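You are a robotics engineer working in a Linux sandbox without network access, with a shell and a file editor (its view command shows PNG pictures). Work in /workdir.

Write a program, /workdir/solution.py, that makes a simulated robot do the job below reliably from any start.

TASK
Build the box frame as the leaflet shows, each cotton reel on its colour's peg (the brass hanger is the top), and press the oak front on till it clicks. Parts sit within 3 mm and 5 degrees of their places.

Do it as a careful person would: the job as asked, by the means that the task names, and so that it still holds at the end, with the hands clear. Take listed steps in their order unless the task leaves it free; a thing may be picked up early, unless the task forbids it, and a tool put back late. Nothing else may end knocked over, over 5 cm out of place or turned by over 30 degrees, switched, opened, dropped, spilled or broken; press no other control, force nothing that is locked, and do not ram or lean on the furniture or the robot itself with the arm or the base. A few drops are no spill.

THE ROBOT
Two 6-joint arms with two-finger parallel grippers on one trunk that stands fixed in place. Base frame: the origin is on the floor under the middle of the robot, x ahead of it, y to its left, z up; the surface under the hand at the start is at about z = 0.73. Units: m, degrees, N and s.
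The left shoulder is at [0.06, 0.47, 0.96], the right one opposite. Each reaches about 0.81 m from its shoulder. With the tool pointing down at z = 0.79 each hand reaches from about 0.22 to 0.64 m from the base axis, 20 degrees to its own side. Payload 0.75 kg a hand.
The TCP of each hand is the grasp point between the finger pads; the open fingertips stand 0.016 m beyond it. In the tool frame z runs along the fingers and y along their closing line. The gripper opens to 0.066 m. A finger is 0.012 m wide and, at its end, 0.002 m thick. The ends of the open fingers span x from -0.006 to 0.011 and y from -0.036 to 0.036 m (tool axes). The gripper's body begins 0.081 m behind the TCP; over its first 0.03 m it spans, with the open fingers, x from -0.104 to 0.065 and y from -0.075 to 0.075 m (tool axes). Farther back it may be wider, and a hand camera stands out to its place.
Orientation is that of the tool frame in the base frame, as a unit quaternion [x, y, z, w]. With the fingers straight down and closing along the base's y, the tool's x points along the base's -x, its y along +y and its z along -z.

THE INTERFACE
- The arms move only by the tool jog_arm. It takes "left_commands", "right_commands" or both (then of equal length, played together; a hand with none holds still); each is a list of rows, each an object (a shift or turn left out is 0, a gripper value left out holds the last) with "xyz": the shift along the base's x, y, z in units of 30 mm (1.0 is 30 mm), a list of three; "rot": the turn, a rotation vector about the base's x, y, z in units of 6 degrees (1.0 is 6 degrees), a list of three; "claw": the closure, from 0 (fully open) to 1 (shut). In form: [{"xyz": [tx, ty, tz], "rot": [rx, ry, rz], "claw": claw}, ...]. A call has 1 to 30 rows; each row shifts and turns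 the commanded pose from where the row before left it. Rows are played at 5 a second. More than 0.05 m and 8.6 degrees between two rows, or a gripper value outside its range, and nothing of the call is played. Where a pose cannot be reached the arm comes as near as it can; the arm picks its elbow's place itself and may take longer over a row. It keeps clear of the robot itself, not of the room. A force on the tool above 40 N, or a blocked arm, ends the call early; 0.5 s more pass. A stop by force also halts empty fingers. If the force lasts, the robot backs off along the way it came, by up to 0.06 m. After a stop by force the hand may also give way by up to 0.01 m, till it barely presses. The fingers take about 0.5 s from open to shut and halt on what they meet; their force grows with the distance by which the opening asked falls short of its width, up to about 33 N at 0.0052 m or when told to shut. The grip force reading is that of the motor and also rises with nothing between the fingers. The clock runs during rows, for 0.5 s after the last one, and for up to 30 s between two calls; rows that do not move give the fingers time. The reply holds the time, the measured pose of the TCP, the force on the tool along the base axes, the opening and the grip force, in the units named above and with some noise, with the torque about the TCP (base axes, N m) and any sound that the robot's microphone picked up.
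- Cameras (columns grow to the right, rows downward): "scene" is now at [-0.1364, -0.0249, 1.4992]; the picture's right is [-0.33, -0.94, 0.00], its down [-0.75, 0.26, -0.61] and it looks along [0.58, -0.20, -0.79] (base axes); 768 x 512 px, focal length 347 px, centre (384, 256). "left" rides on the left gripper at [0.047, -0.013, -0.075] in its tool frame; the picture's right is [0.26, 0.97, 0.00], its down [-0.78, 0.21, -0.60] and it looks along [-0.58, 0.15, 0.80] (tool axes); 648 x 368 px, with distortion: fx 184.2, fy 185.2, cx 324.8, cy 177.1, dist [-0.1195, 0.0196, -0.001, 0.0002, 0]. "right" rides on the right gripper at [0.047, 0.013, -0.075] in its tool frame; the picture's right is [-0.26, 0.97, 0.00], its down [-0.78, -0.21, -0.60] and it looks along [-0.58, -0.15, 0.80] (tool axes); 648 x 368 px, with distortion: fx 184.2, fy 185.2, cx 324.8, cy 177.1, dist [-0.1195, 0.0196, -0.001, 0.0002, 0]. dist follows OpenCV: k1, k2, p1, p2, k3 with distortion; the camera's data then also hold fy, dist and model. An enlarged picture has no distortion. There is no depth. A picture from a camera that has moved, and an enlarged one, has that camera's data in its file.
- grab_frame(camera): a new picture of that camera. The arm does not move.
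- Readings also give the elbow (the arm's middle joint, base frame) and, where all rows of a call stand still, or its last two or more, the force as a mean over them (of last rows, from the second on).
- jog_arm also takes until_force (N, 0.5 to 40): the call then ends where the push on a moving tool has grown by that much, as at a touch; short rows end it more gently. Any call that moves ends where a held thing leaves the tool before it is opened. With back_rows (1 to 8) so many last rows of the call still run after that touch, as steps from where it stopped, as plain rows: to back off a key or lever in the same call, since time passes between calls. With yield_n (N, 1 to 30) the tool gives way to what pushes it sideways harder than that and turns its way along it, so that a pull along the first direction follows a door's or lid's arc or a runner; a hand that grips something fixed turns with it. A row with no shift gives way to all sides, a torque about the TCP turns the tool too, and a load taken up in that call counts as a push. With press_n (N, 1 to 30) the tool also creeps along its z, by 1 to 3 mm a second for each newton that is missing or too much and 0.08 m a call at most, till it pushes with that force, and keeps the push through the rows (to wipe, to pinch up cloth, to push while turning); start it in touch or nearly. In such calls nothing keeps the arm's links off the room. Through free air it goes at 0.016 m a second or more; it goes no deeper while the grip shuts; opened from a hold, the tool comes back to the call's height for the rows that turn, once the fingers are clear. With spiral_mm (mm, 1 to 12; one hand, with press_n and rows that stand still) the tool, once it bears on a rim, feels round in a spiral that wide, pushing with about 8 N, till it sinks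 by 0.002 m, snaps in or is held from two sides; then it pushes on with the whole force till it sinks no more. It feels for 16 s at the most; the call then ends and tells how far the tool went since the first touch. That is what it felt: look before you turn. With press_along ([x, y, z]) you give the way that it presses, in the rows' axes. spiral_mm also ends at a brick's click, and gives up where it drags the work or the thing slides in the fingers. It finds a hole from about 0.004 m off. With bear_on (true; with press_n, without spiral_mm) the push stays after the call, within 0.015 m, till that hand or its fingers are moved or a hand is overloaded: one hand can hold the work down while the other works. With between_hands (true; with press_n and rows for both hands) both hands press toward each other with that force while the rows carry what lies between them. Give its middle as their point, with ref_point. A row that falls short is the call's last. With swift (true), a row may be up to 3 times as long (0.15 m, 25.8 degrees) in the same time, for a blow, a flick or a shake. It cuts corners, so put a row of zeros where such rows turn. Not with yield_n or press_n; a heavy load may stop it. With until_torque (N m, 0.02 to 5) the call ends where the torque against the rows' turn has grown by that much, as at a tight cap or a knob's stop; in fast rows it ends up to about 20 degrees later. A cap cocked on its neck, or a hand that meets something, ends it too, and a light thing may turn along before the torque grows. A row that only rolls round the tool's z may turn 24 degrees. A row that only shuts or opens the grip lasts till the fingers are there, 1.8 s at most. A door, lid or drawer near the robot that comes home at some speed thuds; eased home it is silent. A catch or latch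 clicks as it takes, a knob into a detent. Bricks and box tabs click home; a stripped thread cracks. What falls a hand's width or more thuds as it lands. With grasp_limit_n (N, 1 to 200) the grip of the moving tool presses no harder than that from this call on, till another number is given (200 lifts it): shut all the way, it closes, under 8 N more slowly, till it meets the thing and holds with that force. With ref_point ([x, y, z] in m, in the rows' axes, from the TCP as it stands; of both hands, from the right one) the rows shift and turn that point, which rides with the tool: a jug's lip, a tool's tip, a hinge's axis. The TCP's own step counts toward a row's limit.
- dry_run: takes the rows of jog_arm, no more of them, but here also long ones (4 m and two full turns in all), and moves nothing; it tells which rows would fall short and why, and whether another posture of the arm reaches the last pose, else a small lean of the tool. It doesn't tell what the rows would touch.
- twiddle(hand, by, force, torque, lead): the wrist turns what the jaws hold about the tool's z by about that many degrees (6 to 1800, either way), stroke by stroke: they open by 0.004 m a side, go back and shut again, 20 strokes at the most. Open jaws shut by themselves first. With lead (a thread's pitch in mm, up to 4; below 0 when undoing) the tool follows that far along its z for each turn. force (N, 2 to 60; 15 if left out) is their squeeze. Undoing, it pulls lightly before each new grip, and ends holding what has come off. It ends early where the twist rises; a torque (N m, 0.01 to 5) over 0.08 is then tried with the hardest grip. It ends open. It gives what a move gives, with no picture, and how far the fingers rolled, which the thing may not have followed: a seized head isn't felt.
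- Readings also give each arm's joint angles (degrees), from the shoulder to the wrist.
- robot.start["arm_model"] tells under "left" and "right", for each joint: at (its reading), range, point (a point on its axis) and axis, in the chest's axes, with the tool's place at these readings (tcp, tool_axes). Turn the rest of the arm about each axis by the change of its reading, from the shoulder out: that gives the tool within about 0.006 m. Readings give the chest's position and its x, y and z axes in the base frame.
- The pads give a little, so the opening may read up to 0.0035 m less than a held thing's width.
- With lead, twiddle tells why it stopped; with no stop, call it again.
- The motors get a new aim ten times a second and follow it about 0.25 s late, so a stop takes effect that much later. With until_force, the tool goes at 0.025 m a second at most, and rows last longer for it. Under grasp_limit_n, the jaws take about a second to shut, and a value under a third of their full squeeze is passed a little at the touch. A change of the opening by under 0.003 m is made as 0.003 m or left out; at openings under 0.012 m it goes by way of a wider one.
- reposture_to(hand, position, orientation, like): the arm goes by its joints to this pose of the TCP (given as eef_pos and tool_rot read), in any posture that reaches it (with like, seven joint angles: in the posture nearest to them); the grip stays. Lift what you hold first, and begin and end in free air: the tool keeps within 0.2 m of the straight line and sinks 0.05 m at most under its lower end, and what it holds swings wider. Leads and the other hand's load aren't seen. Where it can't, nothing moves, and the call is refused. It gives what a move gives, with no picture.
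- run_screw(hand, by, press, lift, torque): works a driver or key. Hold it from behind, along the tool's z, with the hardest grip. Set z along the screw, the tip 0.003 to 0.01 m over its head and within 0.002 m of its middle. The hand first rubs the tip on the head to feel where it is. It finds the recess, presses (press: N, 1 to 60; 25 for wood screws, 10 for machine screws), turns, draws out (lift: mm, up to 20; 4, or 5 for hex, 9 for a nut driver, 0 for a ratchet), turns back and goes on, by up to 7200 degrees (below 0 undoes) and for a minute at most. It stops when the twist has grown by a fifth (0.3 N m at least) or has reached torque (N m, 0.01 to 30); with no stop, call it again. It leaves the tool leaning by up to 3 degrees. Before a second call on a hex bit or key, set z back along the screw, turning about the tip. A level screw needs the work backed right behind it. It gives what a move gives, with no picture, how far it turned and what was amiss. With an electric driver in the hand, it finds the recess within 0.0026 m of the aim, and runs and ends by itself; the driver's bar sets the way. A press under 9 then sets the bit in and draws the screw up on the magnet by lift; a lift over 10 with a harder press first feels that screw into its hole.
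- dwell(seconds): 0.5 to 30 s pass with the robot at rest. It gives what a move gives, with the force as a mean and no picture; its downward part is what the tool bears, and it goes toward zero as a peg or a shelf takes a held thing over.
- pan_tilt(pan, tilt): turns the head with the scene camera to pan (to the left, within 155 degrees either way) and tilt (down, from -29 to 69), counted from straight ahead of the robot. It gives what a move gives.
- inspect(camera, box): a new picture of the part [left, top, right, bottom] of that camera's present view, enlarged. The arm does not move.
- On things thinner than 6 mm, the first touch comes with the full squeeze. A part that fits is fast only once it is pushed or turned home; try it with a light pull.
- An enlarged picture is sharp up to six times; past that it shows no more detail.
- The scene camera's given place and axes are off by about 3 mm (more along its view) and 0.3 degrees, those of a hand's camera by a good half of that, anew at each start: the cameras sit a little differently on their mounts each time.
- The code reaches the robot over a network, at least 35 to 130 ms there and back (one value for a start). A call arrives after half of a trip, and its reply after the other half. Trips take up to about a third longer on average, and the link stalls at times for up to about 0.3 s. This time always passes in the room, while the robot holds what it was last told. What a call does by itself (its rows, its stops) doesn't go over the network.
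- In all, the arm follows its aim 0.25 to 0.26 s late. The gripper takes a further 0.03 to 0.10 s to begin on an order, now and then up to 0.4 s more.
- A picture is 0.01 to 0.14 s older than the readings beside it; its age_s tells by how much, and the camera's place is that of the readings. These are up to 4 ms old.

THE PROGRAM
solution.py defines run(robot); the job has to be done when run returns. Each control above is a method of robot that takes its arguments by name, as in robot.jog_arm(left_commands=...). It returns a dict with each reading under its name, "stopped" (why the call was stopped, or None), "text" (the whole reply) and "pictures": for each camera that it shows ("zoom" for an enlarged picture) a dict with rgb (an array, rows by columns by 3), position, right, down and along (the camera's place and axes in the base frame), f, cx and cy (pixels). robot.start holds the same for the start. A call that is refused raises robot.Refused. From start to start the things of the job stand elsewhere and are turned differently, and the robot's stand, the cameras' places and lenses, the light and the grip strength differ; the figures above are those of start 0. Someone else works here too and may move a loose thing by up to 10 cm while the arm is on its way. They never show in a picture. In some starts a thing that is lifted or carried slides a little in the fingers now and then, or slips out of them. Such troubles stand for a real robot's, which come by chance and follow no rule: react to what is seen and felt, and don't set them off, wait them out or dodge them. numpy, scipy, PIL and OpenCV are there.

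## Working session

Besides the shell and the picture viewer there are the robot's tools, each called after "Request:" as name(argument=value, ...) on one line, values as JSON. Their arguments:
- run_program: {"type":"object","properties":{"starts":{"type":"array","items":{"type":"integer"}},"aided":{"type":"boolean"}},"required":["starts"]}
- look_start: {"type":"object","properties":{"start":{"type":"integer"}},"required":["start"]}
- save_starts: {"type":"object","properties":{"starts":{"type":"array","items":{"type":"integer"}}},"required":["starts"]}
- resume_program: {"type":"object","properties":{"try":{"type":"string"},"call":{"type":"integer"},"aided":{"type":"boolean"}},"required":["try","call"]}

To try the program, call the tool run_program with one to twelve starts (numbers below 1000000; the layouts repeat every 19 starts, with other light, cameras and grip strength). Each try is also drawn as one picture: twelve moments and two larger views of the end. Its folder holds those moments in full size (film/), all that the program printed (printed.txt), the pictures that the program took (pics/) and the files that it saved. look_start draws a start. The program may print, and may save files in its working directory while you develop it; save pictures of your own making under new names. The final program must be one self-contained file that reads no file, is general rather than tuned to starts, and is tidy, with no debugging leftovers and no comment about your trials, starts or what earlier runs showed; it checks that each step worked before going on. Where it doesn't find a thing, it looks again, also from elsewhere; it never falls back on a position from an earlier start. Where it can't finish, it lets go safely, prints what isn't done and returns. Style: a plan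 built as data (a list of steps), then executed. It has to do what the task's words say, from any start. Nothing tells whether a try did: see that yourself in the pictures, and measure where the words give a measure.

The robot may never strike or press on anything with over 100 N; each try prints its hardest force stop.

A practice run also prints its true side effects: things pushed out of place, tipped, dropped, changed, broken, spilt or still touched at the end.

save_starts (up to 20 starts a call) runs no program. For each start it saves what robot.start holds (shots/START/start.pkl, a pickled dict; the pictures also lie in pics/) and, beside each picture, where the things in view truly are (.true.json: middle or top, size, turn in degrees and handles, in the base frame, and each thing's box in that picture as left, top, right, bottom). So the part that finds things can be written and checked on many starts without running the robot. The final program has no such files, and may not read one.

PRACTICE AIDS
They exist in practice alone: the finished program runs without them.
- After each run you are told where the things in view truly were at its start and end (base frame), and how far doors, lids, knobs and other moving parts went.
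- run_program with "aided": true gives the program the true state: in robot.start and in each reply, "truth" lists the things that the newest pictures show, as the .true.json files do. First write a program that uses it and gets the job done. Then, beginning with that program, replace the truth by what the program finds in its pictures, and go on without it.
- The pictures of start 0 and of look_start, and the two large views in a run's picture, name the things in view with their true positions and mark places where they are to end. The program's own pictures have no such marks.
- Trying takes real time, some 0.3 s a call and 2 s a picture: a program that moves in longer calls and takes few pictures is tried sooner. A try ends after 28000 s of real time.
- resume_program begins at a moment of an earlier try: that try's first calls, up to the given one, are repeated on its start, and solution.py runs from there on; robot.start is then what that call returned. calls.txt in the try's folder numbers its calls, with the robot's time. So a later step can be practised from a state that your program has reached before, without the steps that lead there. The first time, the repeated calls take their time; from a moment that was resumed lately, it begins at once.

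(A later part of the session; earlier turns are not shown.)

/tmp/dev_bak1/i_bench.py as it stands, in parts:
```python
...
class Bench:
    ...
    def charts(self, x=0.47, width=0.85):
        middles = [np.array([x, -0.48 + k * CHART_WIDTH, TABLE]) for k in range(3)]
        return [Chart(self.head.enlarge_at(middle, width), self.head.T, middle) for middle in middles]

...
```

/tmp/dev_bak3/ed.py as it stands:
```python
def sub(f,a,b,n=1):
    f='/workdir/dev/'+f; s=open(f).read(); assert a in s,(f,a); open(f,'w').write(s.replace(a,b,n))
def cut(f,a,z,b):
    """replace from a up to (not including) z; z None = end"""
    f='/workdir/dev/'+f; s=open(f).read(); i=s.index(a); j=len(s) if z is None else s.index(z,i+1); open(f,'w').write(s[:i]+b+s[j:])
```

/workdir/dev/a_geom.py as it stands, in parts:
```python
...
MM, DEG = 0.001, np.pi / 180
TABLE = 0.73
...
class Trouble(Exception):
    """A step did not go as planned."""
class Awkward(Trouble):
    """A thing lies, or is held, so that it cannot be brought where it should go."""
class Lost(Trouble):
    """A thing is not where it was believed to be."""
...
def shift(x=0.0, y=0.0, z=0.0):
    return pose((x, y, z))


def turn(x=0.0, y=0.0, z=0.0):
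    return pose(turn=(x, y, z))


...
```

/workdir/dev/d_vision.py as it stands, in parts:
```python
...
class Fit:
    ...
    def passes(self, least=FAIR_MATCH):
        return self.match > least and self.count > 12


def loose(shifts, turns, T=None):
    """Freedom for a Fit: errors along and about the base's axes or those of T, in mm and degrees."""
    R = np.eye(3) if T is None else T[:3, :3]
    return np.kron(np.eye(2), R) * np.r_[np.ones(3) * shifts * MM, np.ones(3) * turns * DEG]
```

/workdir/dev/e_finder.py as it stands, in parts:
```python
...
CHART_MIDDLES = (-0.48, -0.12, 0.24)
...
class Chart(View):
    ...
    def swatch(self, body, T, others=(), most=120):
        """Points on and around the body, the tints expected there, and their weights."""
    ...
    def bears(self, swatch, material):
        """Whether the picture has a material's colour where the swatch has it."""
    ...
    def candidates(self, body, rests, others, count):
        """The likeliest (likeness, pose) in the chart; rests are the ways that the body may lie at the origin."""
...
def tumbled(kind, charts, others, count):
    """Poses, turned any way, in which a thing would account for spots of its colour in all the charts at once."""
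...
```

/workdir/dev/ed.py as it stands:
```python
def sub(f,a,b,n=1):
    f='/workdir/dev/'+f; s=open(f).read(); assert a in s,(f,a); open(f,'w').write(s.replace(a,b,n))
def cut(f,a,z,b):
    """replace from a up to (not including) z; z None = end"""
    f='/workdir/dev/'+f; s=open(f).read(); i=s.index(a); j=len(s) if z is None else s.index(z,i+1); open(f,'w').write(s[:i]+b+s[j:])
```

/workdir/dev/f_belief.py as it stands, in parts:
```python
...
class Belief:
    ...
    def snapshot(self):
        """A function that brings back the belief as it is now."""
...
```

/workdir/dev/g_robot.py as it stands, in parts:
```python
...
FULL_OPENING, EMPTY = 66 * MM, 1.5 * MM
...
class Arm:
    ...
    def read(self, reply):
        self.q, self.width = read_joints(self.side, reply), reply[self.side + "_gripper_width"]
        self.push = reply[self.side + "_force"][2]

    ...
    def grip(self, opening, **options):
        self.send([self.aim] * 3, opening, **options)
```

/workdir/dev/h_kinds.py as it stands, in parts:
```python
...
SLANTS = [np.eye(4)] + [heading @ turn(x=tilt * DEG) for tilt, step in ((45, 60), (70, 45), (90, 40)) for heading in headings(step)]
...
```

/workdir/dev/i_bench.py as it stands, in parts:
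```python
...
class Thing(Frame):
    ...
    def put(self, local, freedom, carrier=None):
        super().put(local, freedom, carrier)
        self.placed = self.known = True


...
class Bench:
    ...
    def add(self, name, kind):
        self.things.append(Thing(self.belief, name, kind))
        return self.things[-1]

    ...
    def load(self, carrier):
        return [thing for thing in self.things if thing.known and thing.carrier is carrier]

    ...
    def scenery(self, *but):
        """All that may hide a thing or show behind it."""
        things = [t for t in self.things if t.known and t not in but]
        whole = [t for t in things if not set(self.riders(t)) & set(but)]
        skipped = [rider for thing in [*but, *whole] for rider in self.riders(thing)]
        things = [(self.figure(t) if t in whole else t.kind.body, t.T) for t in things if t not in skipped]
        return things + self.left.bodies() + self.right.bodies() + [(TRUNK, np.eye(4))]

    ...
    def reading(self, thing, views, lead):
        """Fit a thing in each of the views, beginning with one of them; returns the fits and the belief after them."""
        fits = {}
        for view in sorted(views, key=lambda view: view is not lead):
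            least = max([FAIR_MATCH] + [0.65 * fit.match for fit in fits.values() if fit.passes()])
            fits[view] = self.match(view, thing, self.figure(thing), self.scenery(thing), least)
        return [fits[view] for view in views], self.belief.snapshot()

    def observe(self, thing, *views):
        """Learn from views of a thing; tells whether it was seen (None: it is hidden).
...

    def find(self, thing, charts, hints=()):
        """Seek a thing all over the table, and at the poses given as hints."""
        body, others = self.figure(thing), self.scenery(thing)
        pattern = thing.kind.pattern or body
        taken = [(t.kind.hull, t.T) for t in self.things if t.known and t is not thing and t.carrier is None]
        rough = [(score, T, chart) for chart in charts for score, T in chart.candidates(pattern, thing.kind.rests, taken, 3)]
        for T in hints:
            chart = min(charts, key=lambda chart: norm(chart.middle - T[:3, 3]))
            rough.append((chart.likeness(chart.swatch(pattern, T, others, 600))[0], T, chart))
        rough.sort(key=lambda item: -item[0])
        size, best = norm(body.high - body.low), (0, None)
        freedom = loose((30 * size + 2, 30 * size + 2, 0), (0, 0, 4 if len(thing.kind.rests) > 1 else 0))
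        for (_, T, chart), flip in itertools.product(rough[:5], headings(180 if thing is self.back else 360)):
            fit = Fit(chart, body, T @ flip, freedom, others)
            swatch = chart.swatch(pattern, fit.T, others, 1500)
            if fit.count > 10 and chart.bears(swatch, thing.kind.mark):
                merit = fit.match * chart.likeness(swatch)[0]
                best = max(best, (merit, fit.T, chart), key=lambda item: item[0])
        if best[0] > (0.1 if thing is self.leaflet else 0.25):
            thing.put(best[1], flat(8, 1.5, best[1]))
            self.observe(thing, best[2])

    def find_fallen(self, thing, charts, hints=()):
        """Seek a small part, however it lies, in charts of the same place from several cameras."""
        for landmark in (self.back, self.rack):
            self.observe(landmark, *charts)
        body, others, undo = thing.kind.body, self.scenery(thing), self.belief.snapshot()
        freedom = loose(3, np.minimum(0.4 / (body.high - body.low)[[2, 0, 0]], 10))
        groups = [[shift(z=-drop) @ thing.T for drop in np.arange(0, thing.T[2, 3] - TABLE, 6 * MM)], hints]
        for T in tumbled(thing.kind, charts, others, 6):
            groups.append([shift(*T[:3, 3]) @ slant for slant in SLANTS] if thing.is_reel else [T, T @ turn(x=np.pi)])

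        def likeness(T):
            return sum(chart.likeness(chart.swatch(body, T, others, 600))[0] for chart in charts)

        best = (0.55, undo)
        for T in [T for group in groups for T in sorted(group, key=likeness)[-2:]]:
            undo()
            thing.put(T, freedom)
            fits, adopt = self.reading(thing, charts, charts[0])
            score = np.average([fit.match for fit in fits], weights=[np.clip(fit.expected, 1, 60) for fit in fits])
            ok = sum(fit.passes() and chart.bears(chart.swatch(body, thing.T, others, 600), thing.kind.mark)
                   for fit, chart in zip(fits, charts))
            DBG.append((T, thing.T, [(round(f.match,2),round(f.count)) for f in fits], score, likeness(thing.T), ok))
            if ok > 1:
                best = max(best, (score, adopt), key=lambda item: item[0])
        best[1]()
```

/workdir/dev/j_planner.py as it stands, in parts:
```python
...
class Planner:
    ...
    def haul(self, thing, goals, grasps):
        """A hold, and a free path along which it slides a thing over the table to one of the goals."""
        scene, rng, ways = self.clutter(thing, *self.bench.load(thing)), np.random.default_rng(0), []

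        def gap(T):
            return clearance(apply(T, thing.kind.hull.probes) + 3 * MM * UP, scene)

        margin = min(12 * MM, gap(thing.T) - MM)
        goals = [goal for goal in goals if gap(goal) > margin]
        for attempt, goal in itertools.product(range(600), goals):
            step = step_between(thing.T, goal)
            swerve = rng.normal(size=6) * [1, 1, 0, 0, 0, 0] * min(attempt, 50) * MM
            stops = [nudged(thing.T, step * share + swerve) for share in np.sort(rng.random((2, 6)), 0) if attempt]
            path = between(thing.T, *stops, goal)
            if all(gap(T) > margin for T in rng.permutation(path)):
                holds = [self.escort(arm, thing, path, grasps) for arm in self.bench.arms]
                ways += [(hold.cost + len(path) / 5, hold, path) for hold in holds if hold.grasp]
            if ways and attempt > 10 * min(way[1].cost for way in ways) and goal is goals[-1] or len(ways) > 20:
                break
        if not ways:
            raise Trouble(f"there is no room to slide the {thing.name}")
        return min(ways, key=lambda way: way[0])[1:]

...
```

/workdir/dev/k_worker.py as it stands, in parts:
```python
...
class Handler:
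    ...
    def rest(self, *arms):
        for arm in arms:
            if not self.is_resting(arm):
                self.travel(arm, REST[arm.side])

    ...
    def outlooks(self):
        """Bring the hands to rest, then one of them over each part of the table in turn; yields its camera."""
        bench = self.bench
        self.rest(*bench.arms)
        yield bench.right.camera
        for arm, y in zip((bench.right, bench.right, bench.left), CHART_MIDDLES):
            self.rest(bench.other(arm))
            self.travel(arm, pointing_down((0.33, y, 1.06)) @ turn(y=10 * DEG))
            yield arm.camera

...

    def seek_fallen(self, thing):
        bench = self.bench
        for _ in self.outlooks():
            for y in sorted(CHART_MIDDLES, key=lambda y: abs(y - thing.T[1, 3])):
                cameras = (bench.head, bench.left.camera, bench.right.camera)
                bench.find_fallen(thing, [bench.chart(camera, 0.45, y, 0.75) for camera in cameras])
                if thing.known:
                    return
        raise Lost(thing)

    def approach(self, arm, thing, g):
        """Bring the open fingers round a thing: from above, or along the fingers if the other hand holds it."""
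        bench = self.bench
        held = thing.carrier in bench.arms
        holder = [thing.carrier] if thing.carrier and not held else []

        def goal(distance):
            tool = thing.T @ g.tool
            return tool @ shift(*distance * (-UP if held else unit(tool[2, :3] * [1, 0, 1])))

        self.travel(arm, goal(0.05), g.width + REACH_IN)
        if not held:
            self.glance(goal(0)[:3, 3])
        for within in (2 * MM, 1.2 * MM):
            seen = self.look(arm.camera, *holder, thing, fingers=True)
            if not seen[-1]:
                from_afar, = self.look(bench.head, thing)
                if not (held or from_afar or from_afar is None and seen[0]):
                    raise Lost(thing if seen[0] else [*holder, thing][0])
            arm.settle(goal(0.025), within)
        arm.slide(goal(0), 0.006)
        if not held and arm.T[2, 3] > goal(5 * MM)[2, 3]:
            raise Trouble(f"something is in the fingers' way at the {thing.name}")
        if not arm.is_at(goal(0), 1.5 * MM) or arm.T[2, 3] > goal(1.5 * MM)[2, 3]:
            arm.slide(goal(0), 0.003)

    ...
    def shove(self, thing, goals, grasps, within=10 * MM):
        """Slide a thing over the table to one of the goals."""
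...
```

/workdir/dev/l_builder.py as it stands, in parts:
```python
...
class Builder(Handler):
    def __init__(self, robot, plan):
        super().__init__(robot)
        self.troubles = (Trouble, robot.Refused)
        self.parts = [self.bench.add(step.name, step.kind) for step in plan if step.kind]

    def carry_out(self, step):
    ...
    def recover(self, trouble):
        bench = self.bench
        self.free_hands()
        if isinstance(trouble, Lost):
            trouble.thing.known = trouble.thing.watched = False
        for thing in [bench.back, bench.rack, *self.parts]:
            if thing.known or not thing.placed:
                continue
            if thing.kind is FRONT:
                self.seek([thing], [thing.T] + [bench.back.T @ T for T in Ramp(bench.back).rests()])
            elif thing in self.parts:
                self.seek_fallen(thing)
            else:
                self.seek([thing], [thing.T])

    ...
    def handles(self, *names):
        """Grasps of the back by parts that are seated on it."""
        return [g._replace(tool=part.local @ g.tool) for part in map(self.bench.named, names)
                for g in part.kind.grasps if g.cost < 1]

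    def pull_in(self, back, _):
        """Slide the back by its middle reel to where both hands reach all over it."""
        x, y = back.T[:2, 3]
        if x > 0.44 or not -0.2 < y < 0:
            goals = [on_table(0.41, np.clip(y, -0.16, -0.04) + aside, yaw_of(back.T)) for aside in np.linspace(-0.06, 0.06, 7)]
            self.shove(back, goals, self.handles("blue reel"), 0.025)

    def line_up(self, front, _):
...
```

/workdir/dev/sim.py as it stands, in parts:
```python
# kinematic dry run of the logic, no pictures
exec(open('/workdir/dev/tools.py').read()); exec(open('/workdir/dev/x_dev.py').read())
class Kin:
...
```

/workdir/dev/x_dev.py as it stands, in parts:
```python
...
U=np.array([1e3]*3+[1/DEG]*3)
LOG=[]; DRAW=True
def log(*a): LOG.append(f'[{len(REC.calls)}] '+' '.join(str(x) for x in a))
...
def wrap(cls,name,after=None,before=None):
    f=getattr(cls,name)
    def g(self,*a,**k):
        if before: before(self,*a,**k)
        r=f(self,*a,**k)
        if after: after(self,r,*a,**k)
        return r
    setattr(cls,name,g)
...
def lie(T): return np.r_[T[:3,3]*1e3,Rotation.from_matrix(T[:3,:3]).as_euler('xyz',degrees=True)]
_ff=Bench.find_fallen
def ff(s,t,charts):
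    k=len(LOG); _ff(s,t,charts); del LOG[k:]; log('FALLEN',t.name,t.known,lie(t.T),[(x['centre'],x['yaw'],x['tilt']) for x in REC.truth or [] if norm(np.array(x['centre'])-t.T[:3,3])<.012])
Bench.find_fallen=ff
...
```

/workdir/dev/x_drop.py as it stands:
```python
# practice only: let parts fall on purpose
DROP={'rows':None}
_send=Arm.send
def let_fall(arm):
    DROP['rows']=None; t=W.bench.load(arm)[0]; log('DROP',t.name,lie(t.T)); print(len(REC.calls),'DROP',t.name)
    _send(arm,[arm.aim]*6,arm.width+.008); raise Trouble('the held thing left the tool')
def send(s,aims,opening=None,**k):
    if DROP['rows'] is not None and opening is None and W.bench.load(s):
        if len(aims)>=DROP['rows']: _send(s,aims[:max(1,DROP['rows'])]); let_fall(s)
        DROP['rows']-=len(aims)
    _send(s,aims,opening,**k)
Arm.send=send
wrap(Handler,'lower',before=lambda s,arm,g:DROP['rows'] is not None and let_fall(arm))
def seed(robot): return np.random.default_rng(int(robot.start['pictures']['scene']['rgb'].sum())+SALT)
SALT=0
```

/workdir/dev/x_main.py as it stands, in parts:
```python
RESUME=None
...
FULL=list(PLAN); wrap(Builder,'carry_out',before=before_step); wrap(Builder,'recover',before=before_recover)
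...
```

```bash
cd /workdir && python - <<'EOF'
exec(open('/workdir/dev/ed.py').read())
sub('x_dev.py','def ff(s,t,charts):\n    k=len(LOG); _ff(s,t,charts)','def ff(s,t,*a):\n    k=len(LOG); _ff(s,t,*a)')
sub('x_dev.py','LOG=[]; DRAW=True','LOG=[]; DRAW=True; DBG=[]')
EOF
OMP_NUM_THREADS=1 OPENBLAS_NUM_THREADS=1 timeout 570 python /tmp/s3.py
```

```text
0 green reel False [ 444.6 -408.8 832.2 1. 1.4 8.9] tilt 2 ERR [52.6 -8.8 88.2] true -127.0 180 11s
2 black reel True [ 466.5 -7.5 761. 88.1 -5.2 -143.1] tilt 88 14s
4 left lining False [510.7 -24.7 812.4 0.1 0. -88.2] tilt 0 ERR [ 0.7 2.3 51.4] true -88.0 0 18s
6 upper long divider True [411.9 -63.8 772.4 -4.1 -3.9 1.9] tilt 6 ERR [2.9 1.2 0.4] true 2.0 4 16s
8 red reel True [ 519.8 -214.3 744.3 -0.4 -1.4 -0.1] tilt 1 ERR [-0.2 1.7 0.3] true -151.0 180 13s
10 white reel True [ 376.7 -114.5 763.8 0.1 0.1 -89.2] tilt 0 12s
12 top lining True [ 493.7 -15.5 763.6 92.3 -16.4 -178.3] tilt 92 ERR [-0.3 0.5 -0.4] true -178.0 92 14s
16 orange reel True [436.3 -80.8 764.6 0.2 -0.3 136.5] tilt 0 ERR [1.3 4.2 0.6] true 90.0 0 18s
18 black reel True [602.8 -48.6 741.1 91.2 -1.3 114.2] tilt 91 17s
20 lower long divider True [508.6 197.1 761.4 -0.7 -1.4 21.8] tilt 2 ERR [4.6 2.1 1.4] true 22.0 0 13s
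22 right short divider True [526.7 369.3 749.5 -3.1 0.8 -4.2] tilt 3 ERR [ 5.7 2.3 -2.5] true -5.0 12 13s
24 black reel True [460. -45.7 764.1 0.9 -0.1 -88. ] tilt 1 14s
26 right lining True [ 411.8 -144.2 761.1 3.6 -0.1 179.7] tilt 4 ERR [3.8 4.8 0.1] true 179.0 0 19s
28 lower long divider True [384.9 -43.5 765.2 -0.4 -0.1 89.8] tilt 0 ERR [ 3.9 5.5 -0.8] true 89.0 0 17s
30 orange reel True [ 534.1 -143.5 761.6 89.2 -2.2 112.9] tilt 89 ERR [ 1.1 1.5 -0.4] true 112.0 90 18s
32 white reel False [ 447.4 -100.7 847. -1.2 -1. 167.4] tilt 2 13s
34 left lining False [587.1 -81.9 807.5 0.1 -0.3 96.2] tilt 0 ERR [-0.9 0.1 46.5] true 97.0 0 17s
36 left short divider False [520.5 -90.1 803.2 -0. -0.1 96.7] tilt 0 ERR [ 5.5 -0.1 23.2] true 92.0 10 17s
38 pink reel True [ 339.4 -307.6 742. 89.8 -0.1 -116.8] tilt 90 ERR [1.4 2.4 0. ] true -117.0 90 12s
42 left lining True [510.3 -65.8 761.5 2.4 -0. -81.8] tilt 2 ERR [2.3 2.2 0.5] true -82.0 0 18s
44 upper long divider True [538.8 265.6 752.9 1.5 0.3 -9.8] tilt 2 ERR [1.8 1.6 0.9] true -10.0 0 18s
46 green reel True [429.1 -67.6 764.4 -0.3 0.3 116.7] tilt 0 ERR [3.1 1.4 0.4] true 4.0 0 15s
48 black reel True [ 394.6 -121.6 761.9 90.2 -1.7 -150.3] tilt 90 15s
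50 bottom lining True [ 342.2 -129. 760.9 -0.1 -0.2 87.2] tilt 0 ERR [ 4.2 1. -0.1] true 87.0 0 20s
54 orange reel True [ 312.3 -368.9 744.3 -1.5 -0.1 3. ] tilt 2 ERR [1.3 5.1 0.3] true -90.0 0 13s
56 black reel True [386.9 -31.3 761.5 90.5 -1.2 164. ] tilt 91 20s
58 left lining True [349.2 142.6 747.9 90.3 0.2 -43.6] tilt 90 ERR [ 2.2 4.6 -0.1] true -44.0 90 18s
60 right short divider False [435.6 268.3 850.2 -2.2 -21.8 -95.9] tilt 22 ERR [11.6 41.3 94.2] true -5.0 7 14s
62 blue reel True [ 456.3 -178.5 764.4 0.3 -0.3 -9. ] tilt 0 ERR [-4.7 1.5 0.4] true 147.0 0 15s
64 black reel True [ 363.5 -411.7 743.7 -0.7 -0.6 -0.8] tilt 1 14s
66 lower long divider True [ 306.5 -89.1 732.2 85.7 0.1 -101. ] tilt 86 ERR [-5.5 -0.1 0.2] true -101.0 90 14s
68 right short divider True [490.3 256.9 751.4 -11.4 0. -3.1] tilt 11 ERR [-7.7 0.9 -0.6] true -4.0 12 12s
70 red reel True [ 435.6 -625.4 739.4 89.9 -1.7 38.7] tilt 90 ERR [-3.4 -3.4 -2.6] true 39.0 90 12s
72 black reel True [ 300.2 -350.6 743.4 -1.5 -0.2 1.1] tilt 1 12s
74 bottom lining True [432.9 102. 757.1 0.2 -0. -4.3] tilt 0 ERR [ 2.9 -4. 0.1] true -4.0 0 16s
76 upper long divider True [416.7 -18.5 756.5 62.8 8.1 55.5] tilt 63 ERR [ 1.7 -3.5 -0.5] true 56.0 64 17s
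```

```bash
cd /workdir && cat > /tmp/s4.py <<'EOF'
exec(open('/tmp/s0.py').read())
for i in sys.argv[1:]:
    D,x,n=pickle.load(open(f'/tmp/dbg{i}.pkl','rb')); print(i,n,x and (x['centre'],x['yaw'],x['tilt']))
    order=sorted(range(len(D)),key=lambda k:-D[k][3])[:int(os.environ.get('N',3))]
    for k in order:
        T0,T,f,s,l,ok=D[k]; print(re.sub(' +',' ',f'   {k} {lie(T)} {[(float(a),b) for a,b in f]} {s:.2f} like {l:.2f} {ok}'))
EOF
python /tmp/s4.py 0 4 32 34 36 60 22
```

```text
0 green reel ([0.392, -0.4, 0.744], -127.0, 180)
 6 [ 393.9 -397.4 738.1 94.3 -0.5 -81.7] [(0.26, 20), (0.23, 13), (0.53, 27)] 0.33 like 1.42 1
 4 [ 395. -395.1 723.9 89.8 0.3 121.8] [(0.13, 7), (0.16, 6), (0.54, 25)] 0.28 like 0.94 1
 3 [ 396.4 -395.2 723.9 89. 0.3 -2.3] [(0.16, 8), (0.17, 9), (0.45, 22)] 0.26 like 1.01 1
4 left lining ([0.51, -0.027, 0.761], -88.0, 0)
 2 [512.8 -25. 761.2 2.6 -0.2 -88.3] [(0.96, 69), (0.99, 34), (0.83, 20)] 0.94 like 1.23 1
 0 [507.7 -24.7 792.6 24.5 -0.1 -88.3] [(0.05, 6), (0.67, 92), (0.26, 18)] 0.33 like 1.30 1
 1 [510.7 -24.7 800.4 0.1 0. -88.2] [(0.01, 1), (0.32, 20), (0.34, 19)] 0.22 like 1.35 0
32 white reel None
 14 [ 660. -8.7 818.4 45.8 15.9 -103.3] [(0.5, 34), (0.0, 0), (0.0, 0)] 0.45 like 0.10 0
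 0 [ 447.4 -100.7 781. -1.2 -1. 167.4] [(0.39, 15), (0.21, 5), (0.29, 7)] 0.32 like 1.03 0
 13 [658.2 -13. 816. 45. 0. -60. ] [(0.34, 21), (0.0, 0), (0.0, 0)] 0.30 like 0.01 0
34 left lining ([0.588, -0.082, 0.761], 97.0, 0)
 2 [587.7 -81.6 761.5 0.5 0. -83.6] [(0.76, 54), (0.83, 4), (1.0, 8)] 0.79 like 1.66 1
 0 [588.3 -81.6 760.7 -0.2 -0. 96.5] [(0.74, 55), (0.9, 3), (1.0, 8)] 0.78 like 1.55 1
 1 [585.6 -81.4 763.8 -0.9 -0.1 96.5] [(0.73, 55), (0.78, 4), (0.84, 8)] 0.75 like 1.60 1
36 left short divider ([0.515, -0.09, 0.78], 92.0, 10)
 0 [526.3 -91.6 765.4 5.7 2.1 99. ] [(0.71, 60), (0.34, 15), (0.48, 20)] 0.53 like 1.49 2
 2 [525.6 -91.6 770.1 3.4 -2.3 -81.2] [(0.7, 74), (0.23, 14), (0.42, 26)] 0.46 like 1.44 1
 1 [524.7 -91.6 771.1 -3.4 2. 99. ] [(0.7, 74), (0.22, 12), (0.41, 25)] 0.45 like 1.42 1
60 right short divider ([0.424, 0.227, 0.756], -5.0, 7)
 7 [415.7 232.6 749.9 22.5 -6.3 175. ] [(0.43, 29), (0.56, 41), (0.29, 29)] 0.43 like 1.42 2
 8 [ 415.3 228.4 749.1 -142.9 -5.4 175.1] [(0.25, 21), (0.6, 39), (0.38, 29)] 0.40 like 1.10 1
 14 [ 452.3 479.5 756.9 -149.5 7. 176.2] [(0.33, 57), (0.36, 43), (0.29, 39)] 0.32 like 0.85 0
22 right short divider ([0.521, 0.367, 0.752], -5.0, 12)
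 0 [526.7 369.3 749.5 -3.1 0.8 -4.2] [(0.68, 59), (0.72, 16), (0.89, 39)] 0.76 like 1.86 3
 8 [525.8 367.6 750.3 2.8 -1.3 176.1] [(0.67, 54), (0.56, 9), (0.93, 39)] 0.75 like 1.91 2
 1 [525.2 367.4 751.5 -2.8 0.9 -4. ] [(0.67, 61), (0.41, 12), (0.96, 40)] 0.71 like 1.87 2
```

```bash
cd /workdir && python - <<'EOF'
exec(open('/workdir/dev/ed.py').read())
cut('i_bench.py','    def find_fallen',None,'''    def find_fallen(self, thing, charts, hints=()):
        """Seek a small part, however it lies, in charts of the same place from several cameras."""
        for landmark in (self.back, self.rack):
            self.observe(landmark, *charts)
        kind, body, others, undo = thing.kind, thing.kind.body, self.scenery(thing), self.belief.snapshot()
        freedom = loose(3, np.minimum(0.4 / (body.high - body.low)[[2, 0, 0]], 10))

        def likeliest(poses):
            return sorted(poses, key=lambda T: sum(c.likeness(c.swatch(body, T, others, 600))[0] for c in charts))[-2:]

        def variants(T):
            return [shift(*T[:3, 3]) @ slant for slant in SLANTS] if thing.is_reel else [T, T @ turn(x=np.pi)]

        def trial(T, lead):
            undo()
            thing.put(T, freedom)
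            fits, adopt = self.reading(thing, charts, lead)
            score = np.average([fit.match for fit in fits], weights=[np.clip(fit.expected, 12, 60) for fit in fits])
            coloured = any(fit.passes() and chart.bears(chart.swatch(body, thing.T, others, 600), kind.mark)
                           for fit, chart in zip(fits, charts))
            DBG.append((T, thing.T, [(round(f.match,2),round(f.count)) for f in fits], score, 0, coloured))
            return score * (1 if coloured else 0.5), thing.T, adopt

        groups = [hints, [shift(z=-drop) @ thing.T for drop in np.arange(0, thing.T[2, 3] - TABLE, 6 * MM)],
                  [T for _, T in charts[0].candidates(body, kind.rests, self.taken(thing), 2)],
                  *map(variants, tumbled(kind, charts, others, 6))]
        trials = [trial(T, charts[0]) for group in groups for T in likeliest(group)]
        for count in (3, 1):
            best = sorted(trials, key=lambda item: -item[0])[:count]
            trials += [trial(T, lead) for _, T, _ in best for lead in charts]
            trials += [trial(T, charts[0]) for T in likeliest(variants(best[0][1]))]
        score, _, adopt = max(trials, key=lambda item: item[0])
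        (adopt if score > 0.55 else undo)()
''')
sub('i_bench.py','''        taken = [(t.kind.hull, t.T) for t in self.things if t.known and t is not thing and t.carrier is None]
''','''        taken = self.taken(thing)
''')
sub('i_bench.py','''    def find(self, thing''','''    def taken(self, thing):
        """The places on the table where other things stand."""
        return [(t.kind.hull, t.T) for t in self.load(None) if t is not thing]

    def find(self, thing''')
EOF
OMP_NUM_THREADS=1 OPENBLAS_NUM_THREADS=1 timeout 570 python /tmp/s3.py 0 4 32 34 36 60 22 2 18 12 68 6;  python /tmp/s4.py 32 36 60
```

```text
0 green reel True [ 392.8 -398.4 744.3 -1.6 -0. -3.3] tilt 2 ERR [0.8 1.6 0.3] true -127.0 180 15s
4 left lining True [513.1 -25. 761.3 3.4 -0.2 -88.4] tilt 3 ERR [3.1 2. 0.3] true -88.0 0 25s
32 white reel False [ 447.4 -100.7 847. -1.2 -1. 167.4] tilt 2 17s
34 left lining True [ 587.8 -81.5 761.5 -179.3 0. -83.5] tilt 179 ERR [-0.2 0.5 0.5] true 97.0 0 25s
36 left short divider True [515. -90.7 781.8 -1.6 7.7 93.3] tilt 8 ERR [-0. -0.7 1.8] true 92.0 10 27s
60 right short divider True [424. 233. 755.3 1.4 -7.6 175.9] tilt 8 ERR [-0. 6. -0.7] true -5.0 7 22s
22 right short divider True [526.7 369.3 749.5 -3.1 0.8 -4.2] tilt 3 ERR [ 5.7 2.3 -2.5] true -5.0 12 19s
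2 black reel True [ 466.2 -8. 762.2 89.6 -4.6 -142.4] tilt 90 18s
18 black reel True [601.5 -48.6 742. 92. -1.5 113.5] tilt 92 22s
12 top lining True [ 493.3 -14.9 763.6 92. -16.4 -178.3] tilt 92 ERR [-0.7 1.1 -0.4] true -178.0 92 22s
68 right short divider True [489.8 256.6 751.8 -15.1 0.3 -3. ] tilt 15 ERR [-8.2 0.6 -0.2] true -4.0 12 18s
6 upper long divider True [411.9 -63.8 772.2 -4.4 -4. 1.7] tilt 6 ERR [2.9 1.2 0.2] true 2.0 4 23s
32 white reel None
 16 [ 660. -8.7 818.4 45.8 15.9 -103.3] [(0.5, 34), (0.0, 0), (0.0, 0)] 0.36 like 0.00 False
 17 [ 660.2 -9.1 818.8 48.6 15.3 -104.2] [(0.46, 24), (0.0, 0), (0.0, 0)] 0.30 like 0.00 False
 18 [ 660.2 -9.1 818.8 48.6 15.3 -104.2] [(0.46, 24), (0.0, 0), (0.0, 0)] 0.30 like 0.00 False
36 left short divider ([0.515, -0.09, 0.78], 92.0, 10)
 29 [515. -90.7 781.8 -1.6 7.7 93.3] [(0.82, 97), (0.5, 33), (0.55, 32)] 0.63 like 0.00 True
 30 [516.2 -91.1 780.6 -2.4 5.5 95.6] [(0.82, 93), (0.48, 31), (0.54, 29)] 0.62 like 0.00 True
 28 [517. -91. 779.8 -3.6 5.9 95.5] [(0.81, 93), (0.42, 28), (0.53, 30)] 0.59 like 0.00 True
60 right short divider ([0.424, 0.227, 0.756], -5.0, 7)
 28 [424. 233. 755.3 1.4 -7.6 175.9] [(0.85, 57), (0.49, 50), (0.97, 72)] 0.77 like 0.00 True
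 32 [424. 233. 755.3 1.4 -7.6 175.9] [(0.85, 57), (0.49, 50), (0.97, 72)] 0.77 like 0.00 True
 29 [423.7 231.6 756.7 3.5 -7.4 176.1] [(0.82, 55), (0.6, 52), (0.7, 46)] 0.71 like 0.00 True
```

```bash
cd /workdir && python - <<'EOF'
exec(open('/workdir/dev/ed.py').read())
sub('i_bench.py','''            DBG.append((T, thing.T, [(round(f.match,2),round(f.count)) for f in fits], score, 0, coloured))
            return score * (1 if coloured else 0.5), thing.T, adopt
''','''            return score * (1 if coloured else 0.5) + 0.03 * thing.T[2, 2], thing.T, adopt
''')
sub('i_bench.py','def find_fallen(self, thing, charts, hints=()):','def find_fallen(self, thing, charts, hints):')
cut('k_worker.py','    def seek_fallen','    def approach','''    def seek_fallen(self, thing, hints):
        """Find a small part that may lie any way, beginning where it was last."""
        bench = self.bench
        places = [thing.T[:2, 3]] + [(0.45, y) for y in sorted(CHART_MIDDLES, key=lambda y: abs(y - thing.T[1, 3]))]
        for _ in self.outlooks():
            for x, y in places:
                cameras = (bench.head, bench.left.camera, bench.right.camera)
                bench.find_fallen(thing, [bench.chart(camera, x, y, 0.7) for camera in cameras], hints)
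                if thing.known:
                    return
        raise Lost(thing)

''')
sub('k_worker.py','''        self.rest(*bench.arms)
        yield bench.right.camera
''','''        self.rest(*bench.arms)
        for arm in bench.arms:
            if not bench.load(arm) and arm.width < 0.9 * FULL_OPENING:
                arm.grip(FULL_OPENING)
        yield bench.right.camera
''')
sub('l_builder.py','''        self.parts = [self.bench.add(step.name, step.kind) for step in plan if step.kind]
''','''        self.seats = {self.bench.add(step.name, step.kind): step.seat for step in plan if step.kind}
        self.parts = list(self.seats)
''')
sub('l_builder.py','self.seek_fallen(thing)','self.seek_fallen(thing, [bench.back.T @ self.seats[thing]])')
sub('j_planner.py','raise Trouble(f"there is no room to slide','raise Awkward(f"there is no room to slide')
sub('l_builder.py','''            self.shove(back, goals, self.handles("blue reel"), 0.025)
''','''            with contextlib.suppress(Awkward):
                self.shove(back, goals, self.handles("blue reel"), 0.025)
''')
sub('l_builder.py','"""Slide the back by its middle reel to where both hands reach all over it."""','"""If there is room, slide the back by its middle reel to where both hands reach all over it."""')
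EOF
cat > dev/x_inject.py <<'EOF'
# practice only: drops at random steps, then the normal recovery
TODO=None
def arm_drop(s,step):
    global W,TODO,RNG
    W=s; i=[k for k,x in enumerate(FULL) if x is step][0]
    if TODO is None:
        RNG=seed(REC); TODO=[] if RESUME else [int(RNG.integers(2,7)),int(RNG.integers(7,11)),int(RNG.integers(12,16)),int(RNG.integers(16,20))]
    DROP['rows']=int(RNG.integers(8,36 if i<11 else 50)) if i in TODO else None
wrap(Builder,'carry_out',before=arm_drop)
SALT=1
EOF
python dev/build.py x_dev.py x_main.py x_drop.py x_inject.py
```

```text
2135 lines
```

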